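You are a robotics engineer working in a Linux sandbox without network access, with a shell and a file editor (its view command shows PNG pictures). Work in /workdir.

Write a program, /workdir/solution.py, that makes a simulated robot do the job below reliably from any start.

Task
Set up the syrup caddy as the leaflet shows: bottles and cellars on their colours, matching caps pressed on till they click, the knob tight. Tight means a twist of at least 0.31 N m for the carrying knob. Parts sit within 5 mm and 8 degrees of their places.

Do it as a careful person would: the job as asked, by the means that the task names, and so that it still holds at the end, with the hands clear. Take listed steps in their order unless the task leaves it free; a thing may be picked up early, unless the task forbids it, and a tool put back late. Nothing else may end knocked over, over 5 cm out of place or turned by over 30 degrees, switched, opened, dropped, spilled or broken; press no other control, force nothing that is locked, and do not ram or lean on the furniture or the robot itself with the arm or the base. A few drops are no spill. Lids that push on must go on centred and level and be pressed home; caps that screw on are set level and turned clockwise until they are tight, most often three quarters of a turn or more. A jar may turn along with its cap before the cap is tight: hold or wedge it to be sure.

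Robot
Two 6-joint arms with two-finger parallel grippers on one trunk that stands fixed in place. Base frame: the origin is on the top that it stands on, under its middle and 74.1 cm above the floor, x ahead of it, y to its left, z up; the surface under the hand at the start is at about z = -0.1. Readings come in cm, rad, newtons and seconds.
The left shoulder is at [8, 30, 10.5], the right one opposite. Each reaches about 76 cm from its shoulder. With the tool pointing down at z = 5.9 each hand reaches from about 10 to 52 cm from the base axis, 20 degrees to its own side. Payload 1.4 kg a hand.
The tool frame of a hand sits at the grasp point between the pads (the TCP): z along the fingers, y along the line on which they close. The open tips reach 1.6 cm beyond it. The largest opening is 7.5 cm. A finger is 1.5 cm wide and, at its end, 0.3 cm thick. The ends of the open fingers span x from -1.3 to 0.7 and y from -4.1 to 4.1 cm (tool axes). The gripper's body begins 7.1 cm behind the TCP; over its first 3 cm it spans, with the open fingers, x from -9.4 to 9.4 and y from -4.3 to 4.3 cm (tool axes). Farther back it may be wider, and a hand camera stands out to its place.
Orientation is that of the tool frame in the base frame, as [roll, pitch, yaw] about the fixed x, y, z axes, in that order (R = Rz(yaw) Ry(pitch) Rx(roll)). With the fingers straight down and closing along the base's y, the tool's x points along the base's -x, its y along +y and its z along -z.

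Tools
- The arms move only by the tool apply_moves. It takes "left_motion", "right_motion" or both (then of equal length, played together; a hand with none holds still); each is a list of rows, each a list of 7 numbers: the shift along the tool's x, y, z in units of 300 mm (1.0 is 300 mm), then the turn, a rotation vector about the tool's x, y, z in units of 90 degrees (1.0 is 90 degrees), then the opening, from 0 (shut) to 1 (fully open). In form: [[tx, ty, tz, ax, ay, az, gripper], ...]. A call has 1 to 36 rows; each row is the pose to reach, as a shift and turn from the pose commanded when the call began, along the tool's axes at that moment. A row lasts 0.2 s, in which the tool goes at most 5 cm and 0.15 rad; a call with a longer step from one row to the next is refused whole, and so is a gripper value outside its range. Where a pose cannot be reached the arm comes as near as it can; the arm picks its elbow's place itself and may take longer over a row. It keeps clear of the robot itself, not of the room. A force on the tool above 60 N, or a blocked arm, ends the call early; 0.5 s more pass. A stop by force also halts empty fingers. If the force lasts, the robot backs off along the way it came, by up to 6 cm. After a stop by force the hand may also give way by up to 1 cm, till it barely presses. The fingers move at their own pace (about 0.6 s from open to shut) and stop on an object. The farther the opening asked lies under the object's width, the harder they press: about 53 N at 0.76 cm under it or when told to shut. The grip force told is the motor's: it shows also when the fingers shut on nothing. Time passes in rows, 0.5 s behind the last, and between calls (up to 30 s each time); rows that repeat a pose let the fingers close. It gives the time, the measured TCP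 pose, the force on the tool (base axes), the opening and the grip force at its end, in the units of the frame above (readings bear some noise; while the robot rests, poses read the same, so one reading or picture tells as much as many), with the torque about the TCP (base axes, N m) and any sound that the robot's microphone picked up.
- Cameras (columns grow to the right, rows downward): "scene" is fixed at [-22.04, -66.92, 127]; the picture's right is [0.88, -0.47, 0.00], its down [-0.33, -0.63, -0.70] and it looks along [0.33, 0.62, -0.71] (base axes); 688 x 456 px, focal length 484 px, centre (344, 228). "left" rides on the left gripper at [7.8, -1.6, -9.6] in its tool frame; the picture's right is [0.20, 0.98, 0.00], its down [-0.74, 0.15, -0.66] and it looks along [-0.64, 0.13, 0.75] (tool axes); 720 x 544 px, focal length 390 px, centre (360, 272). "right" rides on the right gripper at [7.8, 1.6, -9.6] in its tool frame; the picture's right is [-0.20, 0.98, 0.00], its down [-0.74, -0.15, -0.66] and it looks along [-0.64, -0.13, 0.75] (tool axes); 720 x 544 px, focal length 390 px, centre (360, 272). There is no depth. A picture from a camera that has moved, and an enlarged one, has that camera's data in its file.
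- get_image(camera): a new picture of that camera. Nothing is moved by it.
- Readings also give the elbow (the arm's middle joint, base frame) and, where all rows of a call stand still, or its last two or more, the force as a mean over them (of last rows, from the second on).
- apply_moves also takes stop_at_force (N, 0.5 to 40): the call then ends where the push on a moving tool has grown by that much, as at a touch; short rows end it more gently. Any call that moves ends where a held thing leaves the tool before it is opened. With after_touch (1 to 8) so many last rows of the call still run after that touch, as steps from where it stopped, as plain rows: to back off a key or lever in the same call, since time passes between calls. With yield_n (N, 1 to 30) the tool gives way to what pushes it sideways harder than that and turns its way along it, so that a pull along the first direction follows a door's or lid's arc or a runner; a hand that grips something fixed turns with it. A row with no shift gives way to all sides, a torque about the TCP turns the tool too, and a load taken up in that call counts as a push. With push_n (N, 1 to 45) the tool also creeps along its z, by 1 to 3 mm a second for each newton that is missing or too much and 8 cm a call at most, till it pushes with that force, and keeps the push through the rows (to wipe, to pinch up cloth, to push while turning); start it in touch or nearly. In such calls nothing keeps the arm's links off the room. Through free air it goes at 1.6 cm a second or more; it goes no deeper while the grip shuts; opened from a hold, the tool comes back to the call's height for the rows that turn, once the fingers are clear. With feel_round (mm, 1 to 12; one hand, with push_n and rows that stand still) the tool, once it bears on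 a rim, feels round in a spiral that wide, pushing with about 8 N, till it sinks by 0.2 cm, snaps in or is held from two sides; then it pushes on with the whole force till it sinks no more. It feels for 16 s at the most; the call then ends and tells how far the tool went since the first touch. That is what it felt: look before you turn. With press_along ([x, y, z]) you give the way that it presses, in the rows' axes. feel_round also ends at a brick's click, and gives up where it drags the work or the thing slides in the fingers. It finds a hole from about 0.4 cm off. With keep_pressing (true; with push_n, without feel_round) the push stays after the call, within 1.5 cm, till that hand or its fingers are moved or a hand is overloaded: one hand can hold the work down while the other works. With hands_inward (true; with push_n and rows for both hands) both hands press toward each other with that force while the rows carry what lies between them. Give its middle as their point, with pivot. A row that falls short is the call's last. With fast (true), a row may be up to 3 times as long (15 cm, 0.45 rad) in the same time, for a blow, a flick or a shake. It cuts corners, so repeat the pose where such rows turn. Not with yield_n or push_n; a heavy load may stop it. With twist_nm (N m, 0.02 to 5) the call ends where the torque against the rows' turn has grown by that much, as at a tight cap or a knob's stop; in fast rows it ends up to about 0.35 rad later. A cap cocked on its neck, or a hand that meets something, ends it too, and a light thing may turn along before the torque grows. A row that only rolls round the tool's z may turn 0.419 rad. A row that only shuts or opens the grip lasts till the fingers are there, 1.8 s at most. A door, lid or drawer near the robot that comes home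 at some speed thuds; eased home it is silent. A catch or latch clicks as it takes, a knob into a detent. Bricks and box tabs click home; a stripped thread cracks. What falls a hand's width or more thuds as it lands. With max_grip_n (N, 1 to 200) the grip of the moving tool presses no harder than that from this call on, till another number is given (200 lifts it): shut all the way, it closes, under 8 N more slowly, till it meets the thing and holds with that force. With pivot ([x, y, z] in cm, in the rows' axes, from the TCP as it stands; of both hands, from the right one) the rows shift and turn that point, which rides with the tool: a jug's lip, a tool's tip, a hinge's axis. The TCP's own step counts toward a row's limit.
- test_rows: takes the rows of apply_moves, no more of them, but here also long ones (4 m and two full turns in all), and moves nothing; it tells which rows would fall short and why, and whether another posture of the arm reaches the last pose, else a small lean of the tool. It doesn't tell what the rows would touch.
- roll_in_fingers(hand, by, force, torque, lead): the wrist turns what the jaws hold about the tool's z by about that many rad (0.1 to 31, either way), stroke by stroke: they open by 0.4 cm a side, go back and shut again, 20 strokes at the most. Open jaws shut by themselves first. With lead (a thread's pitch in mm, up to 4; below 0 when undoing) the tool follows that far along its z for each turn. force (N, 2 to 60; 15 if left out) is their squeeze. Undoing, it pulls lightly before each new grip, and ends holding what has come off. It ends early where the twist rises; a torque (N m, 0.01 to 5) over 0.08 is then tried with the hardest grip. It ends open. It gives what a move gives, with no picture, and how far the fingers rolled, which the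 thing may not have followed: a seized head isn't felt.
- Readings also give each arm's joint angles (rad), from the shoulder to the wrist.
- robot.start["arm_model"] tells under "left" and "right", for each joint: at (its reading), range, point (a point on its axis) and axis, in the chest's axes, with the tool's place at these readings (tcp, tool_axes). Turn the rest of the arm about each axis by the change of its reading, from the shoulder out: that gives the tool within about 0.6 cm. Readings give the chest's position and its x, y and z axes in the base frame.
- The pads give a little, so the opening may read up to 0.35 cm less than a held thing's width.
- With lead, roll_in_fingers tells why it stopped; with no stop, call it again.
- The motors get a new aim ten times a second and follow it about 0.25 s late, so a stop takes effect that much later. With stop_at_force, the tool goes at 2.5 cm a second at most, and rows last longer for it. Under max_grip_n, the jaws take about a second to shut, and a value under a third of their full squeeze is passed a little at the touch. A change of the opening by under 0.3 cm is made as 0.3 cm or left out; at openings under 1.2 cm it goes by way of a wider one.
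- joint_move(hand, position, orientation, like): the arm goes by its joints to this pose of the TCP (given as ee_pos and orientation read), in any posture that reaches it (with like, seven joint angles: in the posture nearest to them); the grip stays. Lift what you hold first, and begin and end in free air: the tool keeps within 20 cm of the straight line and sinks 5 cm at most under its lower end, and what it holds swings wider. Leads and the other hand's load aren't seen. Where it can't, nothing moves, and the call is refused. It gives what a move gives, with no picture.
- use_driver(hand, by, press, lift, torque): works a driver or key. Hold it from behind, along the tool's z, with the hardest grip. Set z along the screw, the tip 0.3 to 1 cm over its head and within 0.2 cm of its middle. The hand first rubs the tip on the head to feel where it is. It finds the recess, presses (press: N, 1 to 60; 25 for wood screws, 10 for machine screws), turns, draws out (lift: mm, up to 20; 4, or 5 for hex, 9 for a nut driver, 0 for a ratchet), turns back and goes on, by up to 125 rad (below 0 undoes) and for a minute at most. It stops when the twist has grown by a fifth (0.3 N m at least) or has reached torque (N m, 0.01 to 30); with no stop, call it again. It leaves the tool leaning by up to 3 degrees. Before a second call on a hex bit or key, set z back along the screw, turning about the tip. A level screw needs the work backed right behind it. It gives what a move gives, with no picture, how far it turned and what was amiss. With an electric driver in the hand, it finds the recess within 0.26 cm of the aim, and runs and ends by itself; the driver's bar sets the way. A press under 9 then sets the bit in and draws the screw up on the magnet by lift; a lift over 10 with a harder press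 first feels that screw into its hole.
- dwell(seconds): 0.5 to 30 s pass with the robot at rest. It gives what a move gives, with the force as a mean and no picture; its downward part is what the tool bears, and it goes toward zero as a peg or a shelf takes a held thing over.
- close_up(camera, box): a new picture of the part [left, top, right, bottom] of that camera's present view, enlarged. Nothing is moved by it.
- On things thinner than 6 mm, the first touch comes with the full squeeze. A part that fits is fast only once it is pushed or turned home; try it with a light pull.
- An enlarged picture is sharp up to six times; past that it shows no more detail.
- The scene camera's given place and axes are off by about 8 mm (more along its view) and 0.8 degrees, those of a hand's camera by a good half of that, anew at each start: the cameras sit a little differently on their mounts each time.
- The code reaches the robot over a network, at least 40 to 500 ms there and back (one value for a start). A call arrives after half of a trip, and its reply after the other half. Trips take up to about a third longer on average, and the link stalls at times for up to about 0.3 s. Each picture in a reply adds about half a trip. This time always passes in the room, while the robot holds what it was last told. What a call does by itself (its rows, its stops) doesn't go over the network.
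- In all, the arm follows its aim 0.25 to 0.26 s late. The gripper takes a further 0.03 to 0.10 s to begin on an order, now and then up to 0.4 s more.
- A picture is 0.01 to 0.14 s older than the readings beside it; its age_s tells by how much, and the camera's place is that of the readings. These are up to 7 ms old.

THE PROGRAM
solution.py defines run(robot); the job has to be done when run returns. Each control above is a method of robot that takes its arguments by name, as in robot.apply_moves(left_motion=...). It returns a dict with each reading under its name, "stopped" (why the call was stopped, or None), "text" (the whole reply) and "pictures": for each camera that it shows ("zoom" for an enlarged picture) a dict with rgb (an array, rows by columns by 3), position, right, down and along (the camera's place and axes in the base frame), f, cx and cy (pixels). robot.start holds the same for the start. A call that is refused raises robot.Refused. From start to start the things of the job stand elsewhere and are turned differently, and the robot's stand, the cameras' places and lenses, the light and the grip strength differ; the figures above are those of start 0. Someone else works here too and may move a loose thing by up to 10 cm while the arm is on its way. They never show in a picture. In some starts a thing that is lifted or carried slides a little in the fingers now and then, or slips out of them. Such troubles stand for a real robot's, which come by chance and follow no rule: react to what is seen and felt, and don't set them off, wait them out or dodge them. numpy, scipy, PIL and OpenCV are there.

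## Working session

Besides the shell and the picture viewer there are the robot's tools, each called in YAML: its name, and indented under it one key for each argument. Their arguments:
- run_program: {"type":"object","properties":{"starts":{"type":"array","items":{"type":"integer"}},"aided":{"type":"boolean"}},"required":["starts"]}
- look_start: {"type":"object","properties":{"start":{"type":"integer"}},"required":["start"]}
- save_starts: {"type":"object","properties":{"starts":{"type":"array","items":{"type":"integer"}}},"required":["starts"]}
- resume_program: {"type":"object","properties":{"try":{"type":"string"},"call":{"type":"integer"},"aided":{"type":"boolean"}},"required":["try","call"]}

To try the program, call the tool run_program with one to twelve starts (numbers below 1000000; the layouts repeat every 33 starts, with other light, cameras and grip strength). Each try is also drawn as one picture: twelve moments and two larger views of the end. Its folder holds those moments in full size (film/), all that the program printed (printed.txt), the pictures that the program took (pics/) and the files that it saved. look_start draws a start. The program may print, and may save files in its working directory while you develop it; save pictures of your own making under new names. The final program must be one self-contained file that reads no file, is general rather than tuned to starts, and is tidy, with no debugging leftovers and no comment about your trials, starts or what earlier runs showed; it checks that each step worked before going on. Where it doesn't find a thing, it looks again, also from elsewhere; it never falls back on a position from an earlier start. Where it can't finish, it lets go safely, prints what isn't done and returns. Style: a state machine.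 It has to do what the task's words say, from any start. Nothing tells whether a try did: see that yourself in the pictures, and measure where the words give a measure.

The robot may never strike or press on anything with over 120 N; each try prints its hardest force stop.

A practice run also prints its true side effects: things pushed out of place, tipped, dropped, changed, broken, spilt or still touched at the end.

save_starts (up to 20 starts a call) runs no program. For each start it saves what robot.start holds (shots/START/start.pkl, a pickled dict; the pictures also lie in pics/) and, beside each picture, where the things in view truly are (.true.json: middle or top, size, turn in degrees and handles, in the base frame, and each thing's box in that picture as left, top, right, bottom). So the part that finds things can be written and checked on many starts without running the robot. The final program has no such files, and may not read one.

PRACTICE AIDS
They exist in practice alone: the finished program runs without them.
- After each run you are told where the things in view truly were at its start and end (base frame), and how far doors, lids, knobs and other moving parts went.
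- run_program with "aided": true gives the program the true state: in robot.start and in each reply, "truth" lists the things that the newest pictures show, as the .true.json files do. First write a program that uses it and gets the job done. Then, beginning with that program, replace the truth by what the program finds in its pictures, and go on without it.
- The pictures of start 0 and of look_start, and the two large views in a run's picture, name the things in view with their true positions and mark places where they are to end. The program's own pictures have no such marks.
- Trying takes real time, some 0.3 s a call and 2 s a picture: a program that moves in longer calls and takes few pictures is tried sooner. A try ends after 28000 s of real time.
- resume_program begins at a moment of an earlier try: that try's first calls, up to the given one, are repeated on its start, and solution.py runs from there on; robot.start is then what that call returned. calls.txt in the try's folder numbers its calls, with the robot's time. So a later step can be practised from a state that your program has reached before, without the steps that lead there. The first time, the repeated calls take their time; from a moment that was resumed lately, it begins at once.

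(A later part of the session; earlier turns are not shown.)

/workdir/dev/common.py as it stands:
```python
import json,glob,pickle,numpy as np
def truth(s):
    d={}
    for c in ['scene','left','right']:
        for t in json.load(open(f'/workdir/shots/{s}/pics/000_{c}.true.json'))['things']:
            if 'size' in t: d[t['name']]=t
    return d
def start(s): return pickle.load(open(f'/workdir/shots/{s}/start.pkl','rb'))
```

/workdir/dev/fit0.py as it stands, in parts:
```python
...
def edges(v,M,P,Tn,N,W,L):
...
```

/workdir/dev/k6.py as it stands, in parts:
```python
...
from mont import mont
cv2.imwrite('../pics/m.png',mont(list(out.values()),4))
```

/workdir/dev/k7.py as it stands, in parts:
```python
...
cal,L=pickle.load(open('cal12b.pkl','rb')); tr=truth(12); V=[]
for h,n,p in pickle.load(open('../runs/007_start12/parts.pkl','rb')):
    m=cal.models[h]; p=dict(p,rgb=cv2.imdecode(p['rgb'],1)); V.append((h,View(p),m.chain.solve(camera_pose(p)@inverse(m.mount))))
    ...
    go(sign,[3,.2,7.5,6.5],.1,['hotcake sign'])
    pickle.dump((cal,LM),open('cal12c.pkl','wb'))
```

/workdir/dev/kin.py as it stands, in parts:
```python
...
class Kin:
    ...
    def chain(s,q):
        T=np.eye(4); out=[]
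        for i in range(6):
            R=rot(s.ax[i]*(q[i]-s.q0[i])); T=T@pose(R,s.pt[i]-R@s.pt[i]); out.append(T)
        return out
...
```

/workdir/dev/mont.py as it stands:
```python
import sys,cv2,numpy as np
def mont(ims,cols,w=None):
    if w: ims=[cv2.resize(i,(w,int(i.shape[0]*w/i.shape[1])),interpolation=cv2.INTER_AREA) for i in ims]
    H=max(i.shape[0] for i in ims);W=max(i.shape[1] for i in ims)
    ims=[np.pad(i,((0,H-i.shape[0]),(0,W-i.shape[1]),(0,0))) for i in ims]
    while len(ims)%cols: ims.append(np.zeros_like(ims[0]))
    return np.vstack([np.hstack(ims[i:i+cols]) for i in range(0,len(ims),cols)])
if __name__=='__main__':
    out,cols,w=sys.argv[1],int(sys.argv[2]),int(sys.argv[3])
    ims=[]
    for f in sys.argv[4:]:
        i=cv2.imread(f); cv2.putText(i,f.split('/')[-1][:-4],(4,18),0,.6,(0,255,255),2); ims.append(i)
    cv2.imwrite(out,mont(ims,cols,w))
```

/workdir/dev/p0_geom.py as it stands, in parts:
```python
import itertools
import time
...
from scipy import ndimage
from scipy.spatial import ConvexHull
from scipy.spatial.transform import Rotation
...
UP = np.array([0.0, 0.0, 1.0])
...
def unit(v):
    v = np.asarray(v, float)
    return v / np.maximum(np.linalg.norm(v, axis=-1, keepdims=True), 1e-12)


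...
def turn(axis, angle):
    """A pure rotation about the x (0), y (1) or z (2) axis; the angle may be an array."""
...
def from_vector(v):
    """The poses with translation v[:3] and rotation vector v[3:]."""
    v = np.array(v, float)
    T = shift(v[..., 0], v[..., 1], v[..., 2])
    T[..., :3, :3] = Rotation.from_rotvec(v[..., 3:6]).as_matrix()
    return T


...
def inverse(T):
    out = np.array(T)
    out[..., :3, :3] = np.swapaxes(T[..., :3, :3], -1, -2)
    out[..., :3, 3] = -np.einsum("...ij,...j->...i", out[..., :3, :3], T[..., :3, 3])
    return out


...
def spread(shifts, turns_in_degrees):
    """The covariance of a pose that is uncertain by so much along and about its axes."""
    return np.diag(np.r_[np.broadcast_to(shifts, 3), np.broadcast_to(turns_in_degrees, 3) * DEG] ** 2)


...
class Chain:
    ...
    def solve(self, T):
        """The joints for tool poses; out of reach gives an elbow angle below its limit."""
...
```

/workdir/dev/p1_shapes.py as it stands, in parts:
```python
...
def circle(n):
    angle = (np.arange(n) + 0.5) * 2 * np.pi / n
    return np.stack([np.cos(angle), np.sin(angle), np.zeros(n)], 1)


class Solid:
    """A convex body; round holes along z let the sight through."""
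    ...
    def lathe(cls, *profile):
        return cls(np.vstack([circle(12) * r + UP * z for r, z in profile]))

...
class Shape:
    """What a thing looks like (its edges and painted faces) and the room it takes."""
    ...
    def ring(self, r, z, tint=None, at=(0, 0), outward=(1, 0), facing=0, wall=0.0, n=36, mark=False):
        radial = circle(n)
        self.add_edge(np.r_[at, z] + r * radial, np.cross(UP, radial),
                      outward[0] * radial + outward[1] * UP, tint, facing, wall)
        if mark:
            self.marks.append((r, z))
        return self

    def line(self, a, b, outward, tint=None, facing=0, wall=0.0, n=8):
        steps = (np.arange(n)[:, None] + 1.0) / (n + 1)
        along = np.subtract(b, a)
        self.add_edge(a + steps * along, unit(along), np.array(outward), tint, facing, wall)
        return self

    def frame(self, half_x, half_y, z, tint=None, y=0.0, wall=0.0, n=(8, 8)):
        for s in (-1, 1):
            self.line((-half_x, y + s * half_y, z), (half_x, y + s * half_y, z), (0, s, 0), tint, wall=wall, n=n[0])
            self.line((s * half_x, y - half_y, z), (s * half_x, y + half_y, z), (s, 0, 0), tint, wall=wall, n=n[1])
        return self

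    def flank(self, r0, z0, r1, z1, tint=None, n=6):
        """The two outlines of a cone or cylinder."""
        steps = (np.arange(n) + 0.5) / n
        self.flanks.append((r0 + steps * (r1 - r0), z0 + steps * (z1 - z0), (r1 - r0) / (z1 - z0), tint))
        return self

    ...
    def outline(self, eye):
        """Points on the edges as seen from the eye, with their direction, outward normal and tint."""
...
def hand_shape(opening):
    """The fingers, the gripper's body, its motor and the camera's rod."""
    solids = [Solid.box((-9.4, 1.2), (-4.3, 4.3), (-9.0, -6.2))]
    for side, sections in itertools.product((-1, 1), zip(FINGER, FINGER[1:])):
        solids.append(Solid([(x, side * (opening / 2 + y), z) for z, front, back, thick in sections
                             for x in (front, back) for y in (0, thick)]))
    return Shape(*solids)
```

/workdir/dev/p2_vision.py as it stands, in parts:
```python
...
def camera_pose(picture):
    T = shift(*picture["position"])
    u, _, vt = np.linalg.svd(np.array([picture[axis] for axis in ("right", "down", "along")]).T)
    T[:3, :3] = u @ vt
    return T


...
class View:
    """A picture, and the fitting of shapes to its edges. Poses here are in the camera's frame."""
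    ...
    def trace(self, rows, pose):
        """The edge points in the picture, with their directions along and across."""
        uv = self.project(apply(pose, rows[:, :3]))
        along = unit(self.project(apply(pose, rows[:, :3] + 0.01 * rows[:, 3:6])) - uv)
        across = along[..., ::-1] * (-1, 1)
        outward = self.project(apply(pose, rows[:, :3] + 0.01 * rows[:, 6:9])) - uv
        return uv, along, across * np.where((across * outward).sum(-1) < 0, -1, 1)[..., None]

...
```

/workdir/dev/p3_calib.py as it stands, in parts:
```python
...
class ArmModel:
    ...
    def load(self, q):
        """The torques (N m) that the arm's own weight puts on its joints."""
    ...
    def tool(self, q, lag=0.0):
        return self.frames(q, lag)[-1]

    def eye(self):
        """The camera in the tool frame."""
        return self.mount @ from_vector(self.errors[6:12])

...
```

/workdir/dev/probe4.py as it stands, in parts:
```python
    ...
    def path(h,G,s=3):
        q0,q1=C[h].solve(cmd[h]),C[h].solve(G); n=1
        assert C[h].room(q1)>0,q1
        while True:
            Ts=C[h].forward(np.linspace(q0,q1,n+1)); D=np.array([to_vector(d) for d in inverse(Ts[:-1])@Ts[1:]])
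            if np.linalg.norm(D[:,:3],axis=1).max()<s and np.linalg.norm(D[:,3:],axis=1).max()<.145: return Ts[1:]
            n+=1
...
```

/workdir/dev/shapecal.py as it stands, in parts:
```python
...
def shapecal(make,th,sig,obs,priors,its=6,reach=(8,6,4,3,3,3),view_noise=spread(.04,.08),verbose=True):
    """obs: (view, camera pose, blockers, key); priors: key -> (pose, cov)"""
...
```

View /workdir/pics/m.png

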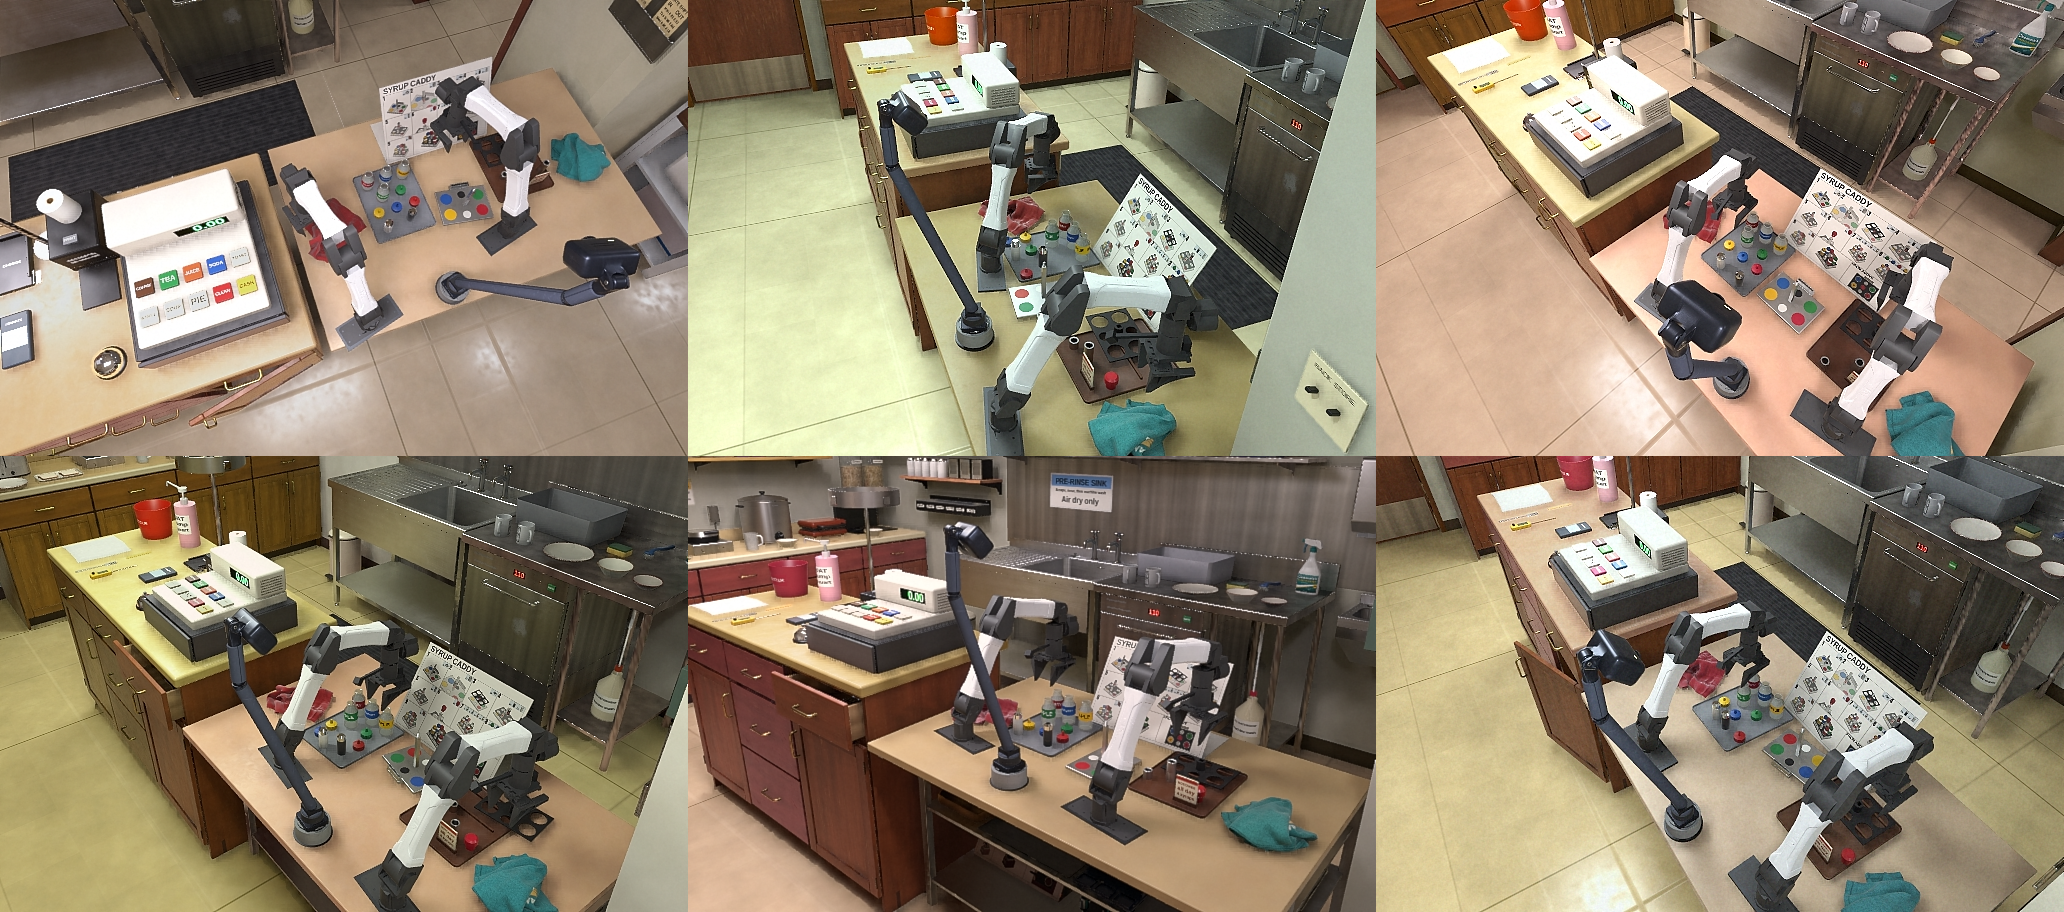

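```bash
cd /workdir/dev && cat > k8.py <<'E'
from shapecal import *
from common import *
from mont import mont
cal,LM=pickle.load(open('cal12c.pkl','rb')); ims=[]
for i,(h,n,p) in enumerate(pickle.load(open('../runs/007_start12/parts.pkl','rb'))):
    if 13<=i<=24:
        im=cv2.imdecode(p['rgb'],1)[:,:,::-1].copy(); cv2.putText(im,f'{i} {n}',(5,25),0,.9,(0,0,255),2); ims.append(im)
cv2.imwrite('../pics/m.png',mont(ims,4,500))
E
python3 k8.py
```

```text
(no output)
```

View /workdir/pics/m.png

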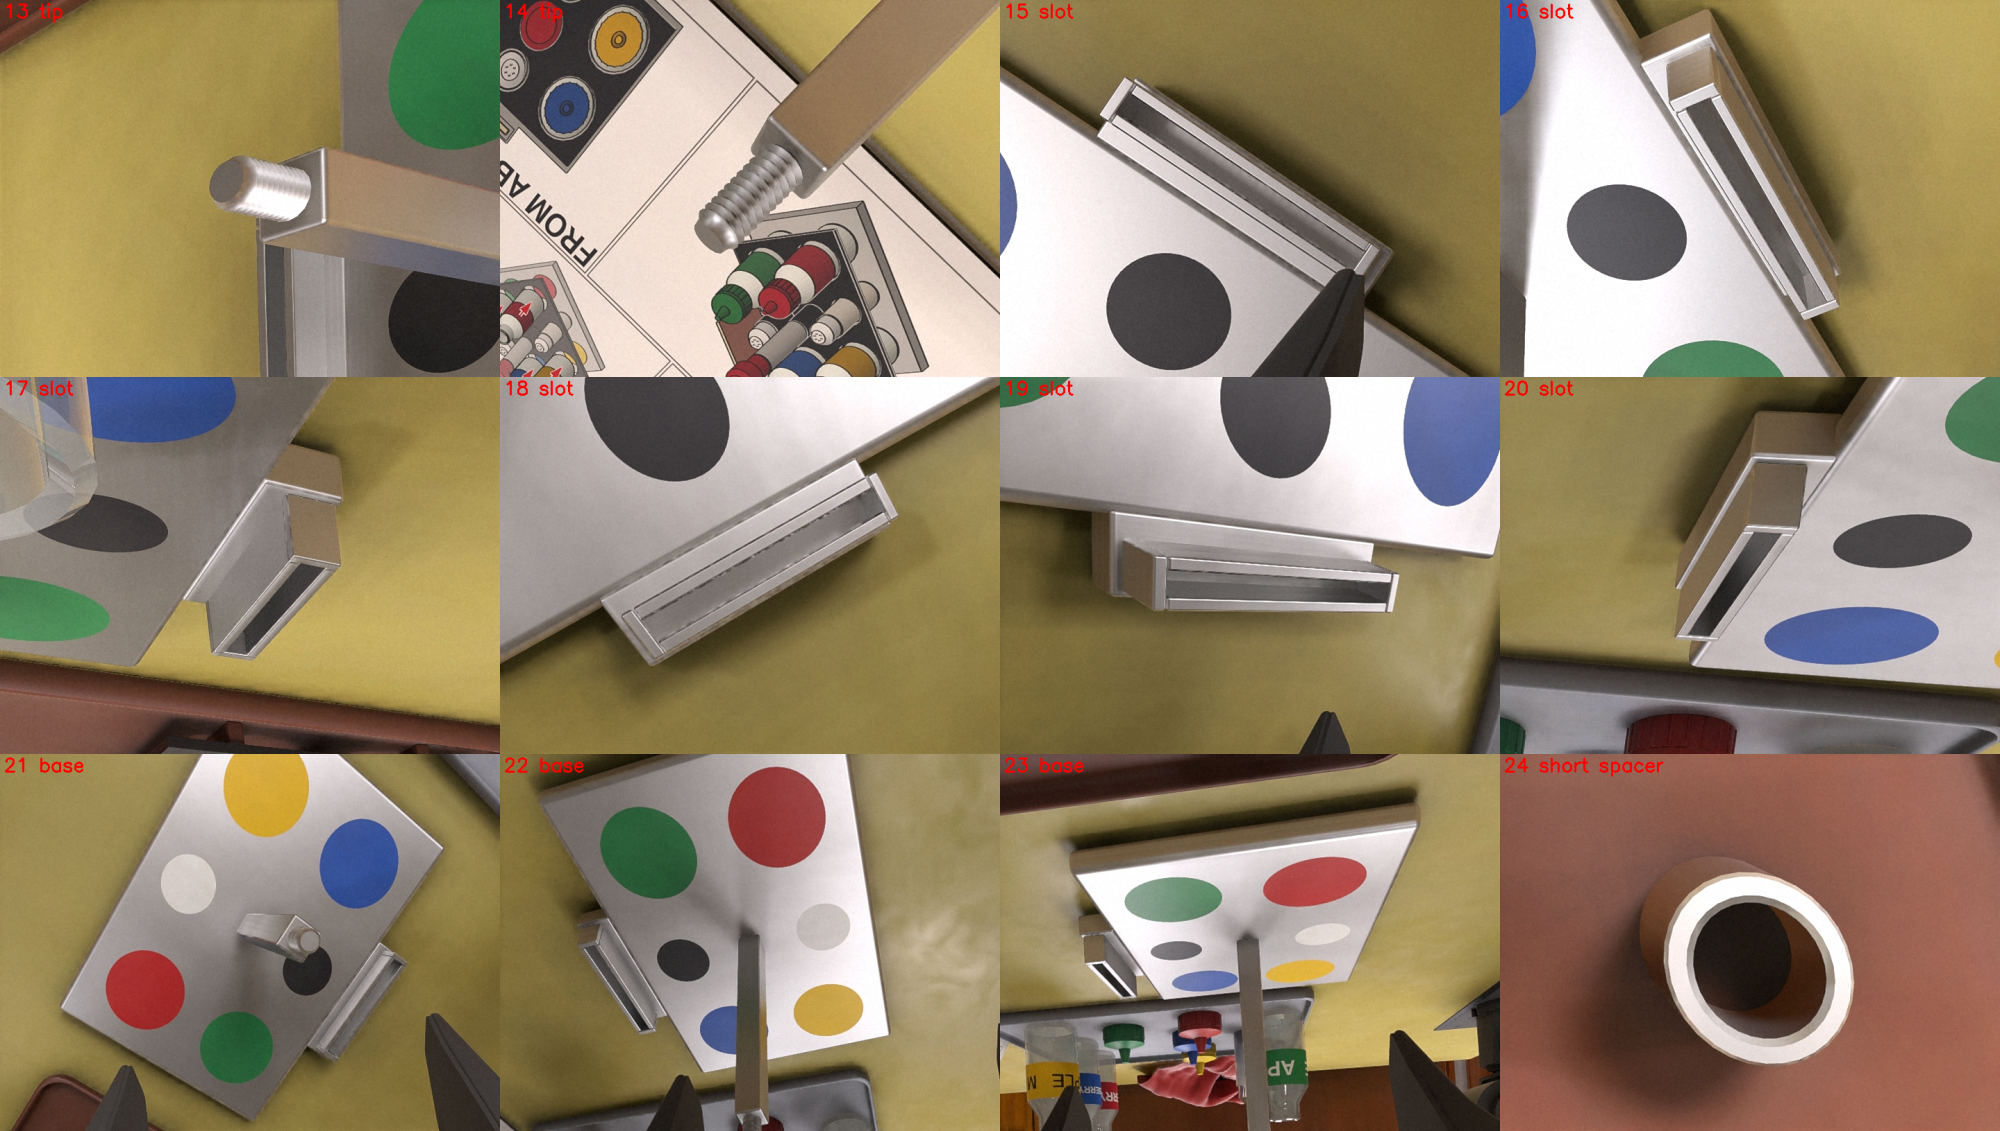

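```bash
cd /workdir/dev && cat > k9.py <<'E'
from shapecal import *
from common import *
from mont import mont
cal,LM=pickle.load(open('cal12c.pkl','rb')); obs=[]; L=LM['caddy']
def caddy(sx,sy,cy,top,hx,hy,ez,H,R,r,pw,tr,tz,ox,oy):
    S=Shape(Solid.box((-9.45,9.45),(-6.65,6.65),(-H,-.05)),Solid.box((-.6,.6),(-.6,.6),(0,11.8)),Solid.lathe((.35,11.8),(.35,13.1)),Solid.box((-3.3,3.3),(cy-.5,cy+.5),(-H,top)))
    for c,at in SPOTS.items(): S.ring(R if c in PAINT else r,0,c,at,n=40 if c in PAINT else 28)
    S.frame(sx,sy,top,'black',y=cy,n=(12,2)).frame(ox,oy,top,'white',y=cy,n=(12,3)).frame(hx,hy,ez,n=(14,10)).frame(hx,hy,-H,n=(14,10))
    for a in(-1,1):
        for b in(-1,1): S.line((a*pw,b*pw,1),(a*pw,b*pw,11.8),unit((a,b,0)),n=12)
    return S.flank(tr,11.9,tr,13.1,n=4).ring(.3,tz,n=12)
for i,(h,n,p) in enumerate(pickle.load(open('../runs/007_start12/parts.pkl','rb'))):
    if 13<=i<=23:
        m=cal.models[h]; p=dict(p,rgb=cv2.imdecode(p['rgb'],1)); q=m.chain.solve(camera_pose(p)@inverse(m.mount)); obs.append((View(p),m.tool(q)@m.eye(),[(hand_shape(7.5),inverse(m.eye()),.2)],0))
for s,e,M in pickle.load(open('obs.pkl','rb'))[::2]:
    if s==12:
        m=cal.models[e['h']]; p=dict(e['pic']); p['rgb']=cv2.imdecode(p['rgb'],1); q=m.chain.solve(camera_pose(p)@inverse(m.mount)); obs.append((View(p),m.tool(q,m.chain.solve(e['cmd'])-q)@m.eye(),[(hand_shape(7.5),inverse(m.eye()),.2)],0))
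th,P,dv=shapecal(caddy,[3.08,.27,7.8,1.6,9.5,6.7,-.05,1.2,2.185,1.425,.58,.38,13.3,3.33,.53],.15,obs,{0:(L.pose,spread(.1,.2))},its=8)
S=caddy(*th); ims=[]
for i in (0,1,2,3,4,6,7,10):
    v,cam,bl,_=obs[i]; pose=inverse(cam@from_vector(dv[i][:6]))@P[0]; im=v.rgb[:,:,::-1].copy()
    for p in v.trace(v.outline(S,pose,bl),pose)[0]: cv2.circle(im,tuple((p*8).astype(int)),14,(0,0,255),-1,cv2.LINE_AA,3)
    ims.append(im)
cv2.imwrite('../pics/m.png',mont(ims,4,500))
E
python3 k9.py
```

```text
caddy 40 views q 0.85 sx=3.120±0.009 sy=0.279±0.003 cy=7.693±0.004 top=1.326±0.005 hx=9.440±0.006 hy=6.601±0.005 ez=-0.188±0.010 H=1.136±0.015 R=2.182±0.002 r=1.441±0.003 pw=0.579±0.002 tr=0.376±0.005 tz=13.282±0.010 ox=3.386±0.008 oy=0.534±0.004
```

View /workdir/pics/m.png

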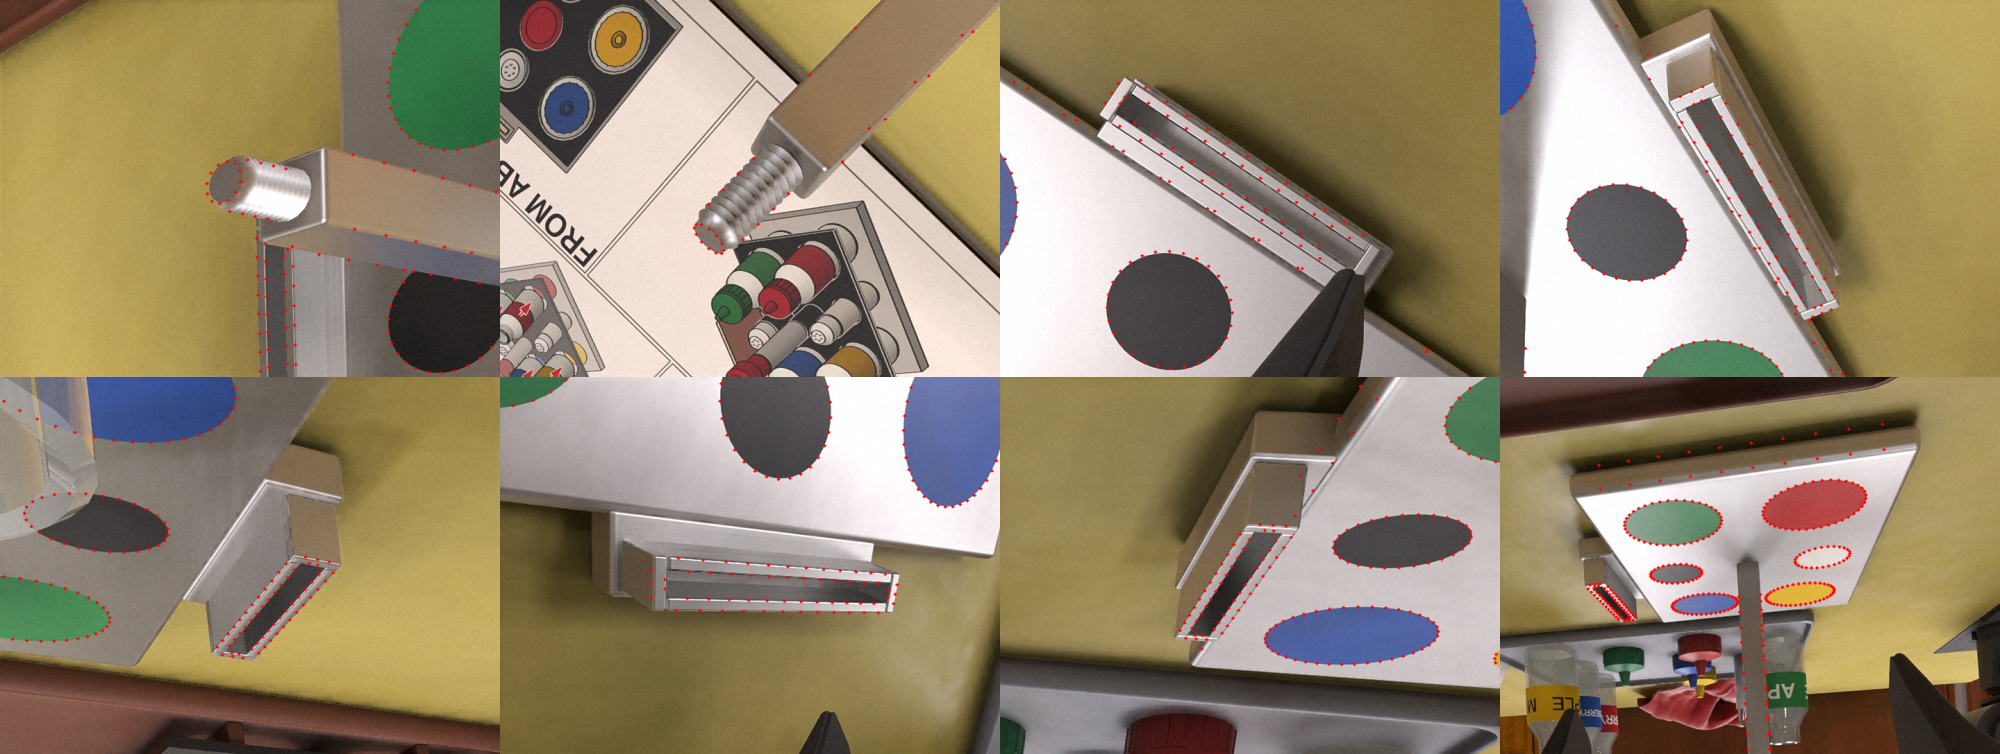

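```bash
cd /workdir/dev && cat > p1_shapes.py <<'E'
from p0_geom import *  # DEV


# ------------------------------------------------------------------ shapes

# How the colour changes across an edge, from outside a painted face to inside it.
TINT = {None: (0, 0, 0), "red": (0.9, -0.7, -0.3), "green": (-1.0, 0.8, 0.2), "blue": (-0.7, -0.3, 1.0),
        "yellow": (0.55, 0.45, -1.0), "black": (-0.58, -0.58, -0.58), "white": (0.58, 0.58, 0.58)}
# Hue, its tolerance and the least saturation of the paints.
PAINT = {"red": (358, 17, 0.4), "yellow": (48, 13, 0.5), "green": (143, 35, 0.22), "blue": (222, 20, 0.3)}

# The caddy's frame is at the foot of its post, on top of its base; its slot lies towards +y.
BASE_HEIGHT = 1.2
POST_TOP, POST_SHOULDER = 13.3, 11.8
SLOT_Y, SLOT_TOP = 7.7, 1.35
SPOTS = {"green": (6.0, 3.1), "blue": (-6.0, 3.1), "red": (6.0, -3.1), "yellow": (-6.0, -3.1),
         "black": (0.0, 4.0), "white": (0.0, -4.0)}
SHORT_SPACER, LONG_SPACER, PLATE_HUB, PLATE_THICKNESS, BOTTLE_HEIGHT = 2.6, 6.1, 3.2, 0.4, 9.6
TRAY_FLOOR, TRAY_RIBS = 0.4, 1.3


def circle(n):
    angle = (np.arange(n) + 0.5) * 2 * np.pi / n
    return np.stack([np.cos(angle), np.sin(angle), np.zeros(n)], 1)


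class Solid:
    """A convex body; round holes along z let the sight through."""

    def __init__(self, corners, holes=()):
        self.corners, self.holes = np.array(corners, float), holes
        self.hull = ConvexHull(self.corners)
        self.planes = np.unique(self.hull.equations.round(4), axis=0)

    @classmethod
    def box(cls, xs, ys, zs, holes=()):
        return cls(list(itertools.product(xs, ys, zs)), holes)

    @classmethod
    def lathe(cls, *profile):
        return cls(np.vstack([circle(12) * r * 1.02 + UP * z for r, z in profile]))

    def distance(self, points):
        return (points @ self.planes[:, :3].T + self.planes[:, 3]).max(-1)

    def hides(self, eye, points, grow):
        """Whether the body, grown by so much, lies between the eye and each point."""
        start = points @ self.planes[:, :3].T + self.planes[:, 3] - grow
        rate = (eye - points) @ self.planes[:, :3].T
        cross = -start / np.where(np.abs(rate) < 1e-9, 1e-9, rate)
        enter = np.where(rate < -1e-9, cross, 0.0).max(1)
        leave = np.where(rate >= -1e-9, cross, 1.0).min(1)
        hidden = enter < leave
        for x, y, radius in self.holes:
            ends = [points + t[:, None] * (eye - points) for t in (enter, np.maximum(enter, leave))]
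            hidden &= np.maximum(*[np.hypot(p[:, 0] - x, p[:, 1] - y) for p in ends]) > radius - grow
        return hidden

    def skin(self, spacing):
        """The corners, and points about so far apart over the surface."""
        points = []
        for a, b, c in self.corners[self.hull.simplices]:
            n = int(2 * max(np.linalg.norm(side) for side in (b - a, c - a, c - b)) / spacing) + 1
            points += [a + (b - a) * i / n + (c - a) * j / n for i in range(n + 1) for j in range(n + 1 - i)]
        points = np.array(points)
        cells = np.round(points / spacing)
        order = np.argsort(np.linalg.norm(points / spacing - cells, axis=1))
        return np.vstack([self.corners, points[order][np.unique(cells[order], axis=0, return_index=True)[1]]])


class Shape:
    """What a thing looks like (its edges and painted faces) and the room it takes."""

    def __init__(self, *solids, symmetry=0.0):
        self.solids, self.symmetry = solids, symmetry
        self.corners = np.vstack([solid.corners for solid in solids])
        self.low, self.high = self.corners.min(0), self.corners.max(0)
        self.middle = (self.low + self.high) / 2
        self.reach = np.linalg.norm(self.corners - self.middle, axis=1).max()
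        self.edges, self.flanks, self.faces, self.clues = [], [], [], []

    def add_edge(self, points, along, outward, tint, facing):
        """An edge; facing 1 or -1 keeps only its near or its far part."""
        size = np.ones((len(points), 1))
        self.edges.append(np.hstack([points, along * size, outward * size, TINT[tint] * size, facing * size]))
        return self

    def ring(self, r, z, tint=None, at=(0, 0), outward=(1, 0), facing=0, n=36, clue=False):
        radial = circle(n)
        if clue:
            self.clue(None, r, z, at)
        return self.add_edge(np.r_[at, z] + r * radial, np.cross(UP, radial),
                             outward[0] * radial + outward[1] * UP, tint, facing)

    def line(self, a, b, outward, tint=None, facing=0, n=8):
        steps, along = (np.arange(n)[:, None] + 1.0) / (n + 1), np.subtract(b, a)
        return self.add_edge(a + steps * along, unit(along), unit(outward), tint, facing)

    def frame(self, half_x, half_y, z, tint=None, y=0.0, n=(8, 8)):
        for s in (-1, 1):
            self.line((-half_x, y + s * half_y, z), (half_x, y + s * half_y, z), (0, s, 0), tint, n=n[0])
            self.line((s * half_x, y - half_y, z), (s * half_x, y + half_y, z), (s, 0, 0), tint, n=n[1])
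        return self

    def flank(self, r0, z0, r1, z1, tint=None, n=6):
        """The two outlines of a cone or cylinder."""
        steps = (np.arange(n) + 0.5) / n
        self.flanks.append((r0 + steps * (r1 - r0), z0 + steps * (z1 - z0), (r1 - r0) / (z1 - z0), tint))
        return self

    def face(self, paint, r, z, at=(0, 0)):
        self.faces.append((paint, np.r_[at, z] + r * circle(12)))
        return self

    def clue(self, paint, r, z, at=(0, 0)):
        """What to search the table for: a level ring or, with a paint, the near side of a band."""
        self.clues.append(((paint, r, z), np.r_[at, 0.0]))
        return self

    def outline(self, eye):
        """Points on the edges as seen from the eye, with their direction, outward normal and tint."""
        rows = np.vstack(self.edges)
        level = np.cross(rows[:, 3:6], UP)
        level *= np.where((level * rows[:, 6:9]).sum(1) < -1e-6, -1, 1)[:, None]
        rows = [rows[rows[:, 12] * ((eye - rows[:, :3]) * level).sum(1) >= 0, :12]]
        away, bearing = np.hypot(eye[0], eye[1]), np.arctan2(eye[1], eye[0])
        for r, z, slope, tint in self.flanks:
            cosine = (r[0] + slope * (eye[2] - z[0])) / max(away, 1e-6)
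            for side in (-1, 1) if abs(cosine) < 0.9 else ():
                radial = turn(2, bearing + side * np.arccos(cosine))[:3, 0]
                rest = np.r_[unit(slope * radial + UP), unit(radial - slope * UP), TINT[tint]]
                rows.append(np.hstack([np.outer(r, radial) + np.outer(z, UP), np.tile(rest, (len(r), 1))]))
        return np.vstack(rows)

    def hides(self, eye, points, grow):
        rays, to_middle = unit(points - eye), self.middle - eye
        close = to_middle @ to_middle - (rays @ to_middle) ** 2 < (self.reach + 0.5) ** 2
        hidden = np.zeros(len(points), bool)
        if close.any():
            hidden[close] = np.any([solid.hides(eye, points[close], grow) for solid in self.solids], 0)
        return hidden

    def distance(self, points):
        return np.min([solid.distance(points) for solid in self.solids], 0)

    @functools.lru_cache(maxsize=None)
    def skin(self, spacing=1.1):
        points = np.vstack([solid.skin(spacing) for solid in self.solids])
        return points[self.distance(points) > -0.05]


def caddy_shape():
    shape = Shape(Solid.box((-9.5, 9.5), (-6.7, 6.7), (-BASE_HEIGHT, 0)),
                  Solid.box((-0.6, 0.6), (-0.6, 0.6), (0, POST_SHOULDER)),
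                  Solid.lathe((0.39, POST_SHOULDER), (0.39, POST_TOP)),
                  Solid.box((-3.4, 3.4), (SLOT_Y - 0.54, SLOT_Y + 0.54), (-BASE_HEIGHT, SLOT_TOP)),
                  symmetry=2 * np.pi)
    for colour, at in SPOTS.items():
        shape.ring(2.183 if colour in PAINT else 1.44, 0, colour, at, n=40 if colour in PAINT else 24)
        if colour in PAINT:
            shape.face(colour, 1.5, 0, at).clue(colour, 0, 0, at)
    for x, y in itertools.product((-0.58, 0.58), repeat=2):
        shape.line((x, y, 5), (x, y, POST_SHOULDER), (x, y, 0), n=6)
    shape.frame(3.12, 0.28, SLOT_TOP, "black", SLOT_Y, (10, 2)).frame(3.39, 0.535, SLOT_TOP, "white", SLOT_Y, (10, 2))
    return shape.flank(0.38, POST_SHOULDER + 0.1, 0.38, POST_TOP - 0.2, n=3)


def spacer_shape(height):
    shape = Shape(Solid.lathe((1.29, 0), (1.29, height - 0.05)))
    shape.ring(1.265, height, "white", clue=True).ring(0.91, height - 0.09, "black", clue=True)
    return shape.flank(1.3, 0.1, 1.3, height - 0.1, n=int(2 * height) + 1).ring(1.3, 0.03, facing=1)


def plate_shape():
    holes = [(*at, 2.43 if colour in PAINT else 1.63) for colour, at in SPOTS.items()]
    shape = Shape(Solid.box((-9.2, 9.2), (-6.3, 6.3), (0, PLATE_THICKNESS), holes),
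                  Solid.lathe((1.3, PLATE_THICKNESS), (1.3, PLATE_HUB)), symmetry=np.pi)
    for x, y, r in holes:
        shape.ring(r, PLATE_THICKNESS, at=(x, y), n=32 if r > 2 else 24, clue=True)
    shape.frame(9.2, 6.3, PLATE_THICKNESS, n=(20, 14))
    return shape.frame(0.62, 0.62, PLATE_HUB, "black", n=(4, 4)).ring(1.3, PLATE_HUB, n=16)


def cellar_shape():
    shape = Shape(Solid.lathe((1.5, 0), (1.5, 5.55)), Solid.lathe((1.35, 5.55), (1.35, 6.76), (0.8, 7.37)))
    shape.ring(0.8, 7.37, n=24, clue=True).ring(1.35, 6.76, clue=True).ring(1.35, 5.55, facing=1)
    shape.ring(1.5, 5.55, clue=True).flank(1.35, 5.6, 1.35, 6.7, n=3)
    return shape.flank(1.5, 0.2, 1.5, 5.4, n=12).ring(1.5, 0.03, facing=1, n=24)


def knob_shape():
    shape = Shape(Solid.lathe((1.3, 0), (1.3, 1.87)), Solid.lathe((1.8, 1.87), (1.8, 3.38), (1.3, 3.88)))
    shape.ring(1.3, 3.88, clue=True).ring(1.8, 3.38, facing=1).ring(1.8, 3.38, "red", facing=-1, clue=True)
    shape.ring(1.8, 1.87, facing=1).ring(1.3, 0, "red", facing=1)
    shape.flank(1.8, 1.87, 1.8, 3.38, "red").flank(1.3, 0, 1.3, 1.8, "red").flank(1.8, 3.38, 1.3, 3.88, "red", n=2)
    return shape.face("red", 0.9, 3.9).face("red", 1.85, 2.6).clue("red", 0, 3.0)


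def bottle_shape(colour):
    shape = Shape(Solid.lathe((2.3, 0), (2.3, 6.8), (1.45, 8.1)), Solid.lathe((1.45, 8.1), (1.45, 9.55)))
    shape.ring(2.34, 6.61, colour, outward=(0.01, 1), facing=1, n=56)
    shape.ring(2.34, 3.5, colour, outward=(0.01, -1), facing=1, n=56).flank(2.34, 3.5, 2.34, 6.6, colour, n=10)
    shape.ring(1.455, 9.57, clue=True, n=24).ring(1.15, 9.57, n=16).flank(1.455, 8.2, 1.455, 9.3, n=3)
    return shape.face(colour, 2.36, 3.85).face(colour, 2.36, 6.25).clue(colour, 2.34, 3.9).clue(colour, 2.34, 6.2)


def cap_shape(colour):
    shape = Shape(Solid.lathe((1.9, 0), (1.9, 1.56), (0.57, 1.96)), Solid.lathe((0.57, 1.96), (0.3, 3.28)))
    shape.ring(1.9, 1.56, facing=1, n=48).ring(1.9, 1.56, colour, facing=-1, n=48, clue=True)
    shape.ring(1.9, 0, colour, facing=1, n=48).ring(0.3, 3.28, n=12)
    shape.flank(1.925, 0.1, 1.925, 1.5, colour, n=4).flank(0.57, 1.96, 0.3, 3.28, n=4)
    return shape.face(colour, 1.4, 1.75).face(colour, 1.96, 0.8).clue(colour, 0, 1.3)


def sign_shape():
    shape = Shape(Solid.box((-3, 3), (-0.2, 0.2), (0, 7.5)), symmetry=np.pi)
    for s in (-1, 1):
        y = 0.2 * s
        shape.line((-3, y, 7.5), (3, y, 7.5), (0, s, 0), "white", n=14)
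        shape.line((2.98 * s, -0.2, 7.5), (2.98 * s, 0.2, 7.5), (s, 0, 0), "white", n=2)
        shape.line((-3, y, 6.5), (3, y, 6.5), (0, 0.01 * s, 1), "white", facing=1, n=14)
        for x in (-2.98, 2.98):
            shape.line((x, y, 1.2), (x, y, 6.4), (x, 0, 0), n=7)
        shape.faces.append(("red", np.linspace((-2.5, 1.1 * y, 7), (2.5, 1.1 * y, 7), 8)))
    for x in np.linspace(-2.6, 2.6, 7):
        shape.clue("red", 0.2, 7.0, (x, 0))
    return shape


# A finger's sections in the tool frame: z, its front and back along x, and its thickness.
FINGER = ((1.6, 0.5, -0.75, 0.27), (-1.35, 0.72, -3.0, 0.75), (-5.4, 0.9, -6.2, 2.45), (-7.5, 0.9, -9.5, 2.6))
FULL_OPENING = 7.5


@functools.lru_cache(maxsize=None)
def hand_shape(opening):
    """The gripper's body and its fingers."""
    solids = [Solid.box((-9.4, 1.2), (-4.3, 4.3), (-9.0, -6.2))]
    for side, sections in itertools.product((-1, 1), zip(FINGER, FINGER[1:])):
        solids.append(Solid([(x, side * (opening / 2 + y), z) for z, front, back, thick in sections
                             for x in (front, back) for y in (0, thick)]))
    return Shape(*solids)
E
sed -i 's/^import itertools/import functools\nimport itertools/; s/^from scipy.spatial import ConvexHull/from scipy.sparse.csgraph import dijkstra\nfrom scipy.spatial import ConvexHull/' p0_geom.py
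python3 - <<'E'
import sys; sys.path.insert(0,'/workdir/dev')
from p1_shapes import *
for n,s in dict(hand=hand_shape(7.5),plate=plate_shape(),bottle=bottle_shape('red'),cap=cap_shape('red')).items():
    t=time.time(); print(n,len(s.skin()),time.time()-t)
E
```

```text
hand 670 0.04112076759338379
plate 287 0.038265228271484375
bottle 232 0.019518136978149414
cap 112 0.006753444671630859
```

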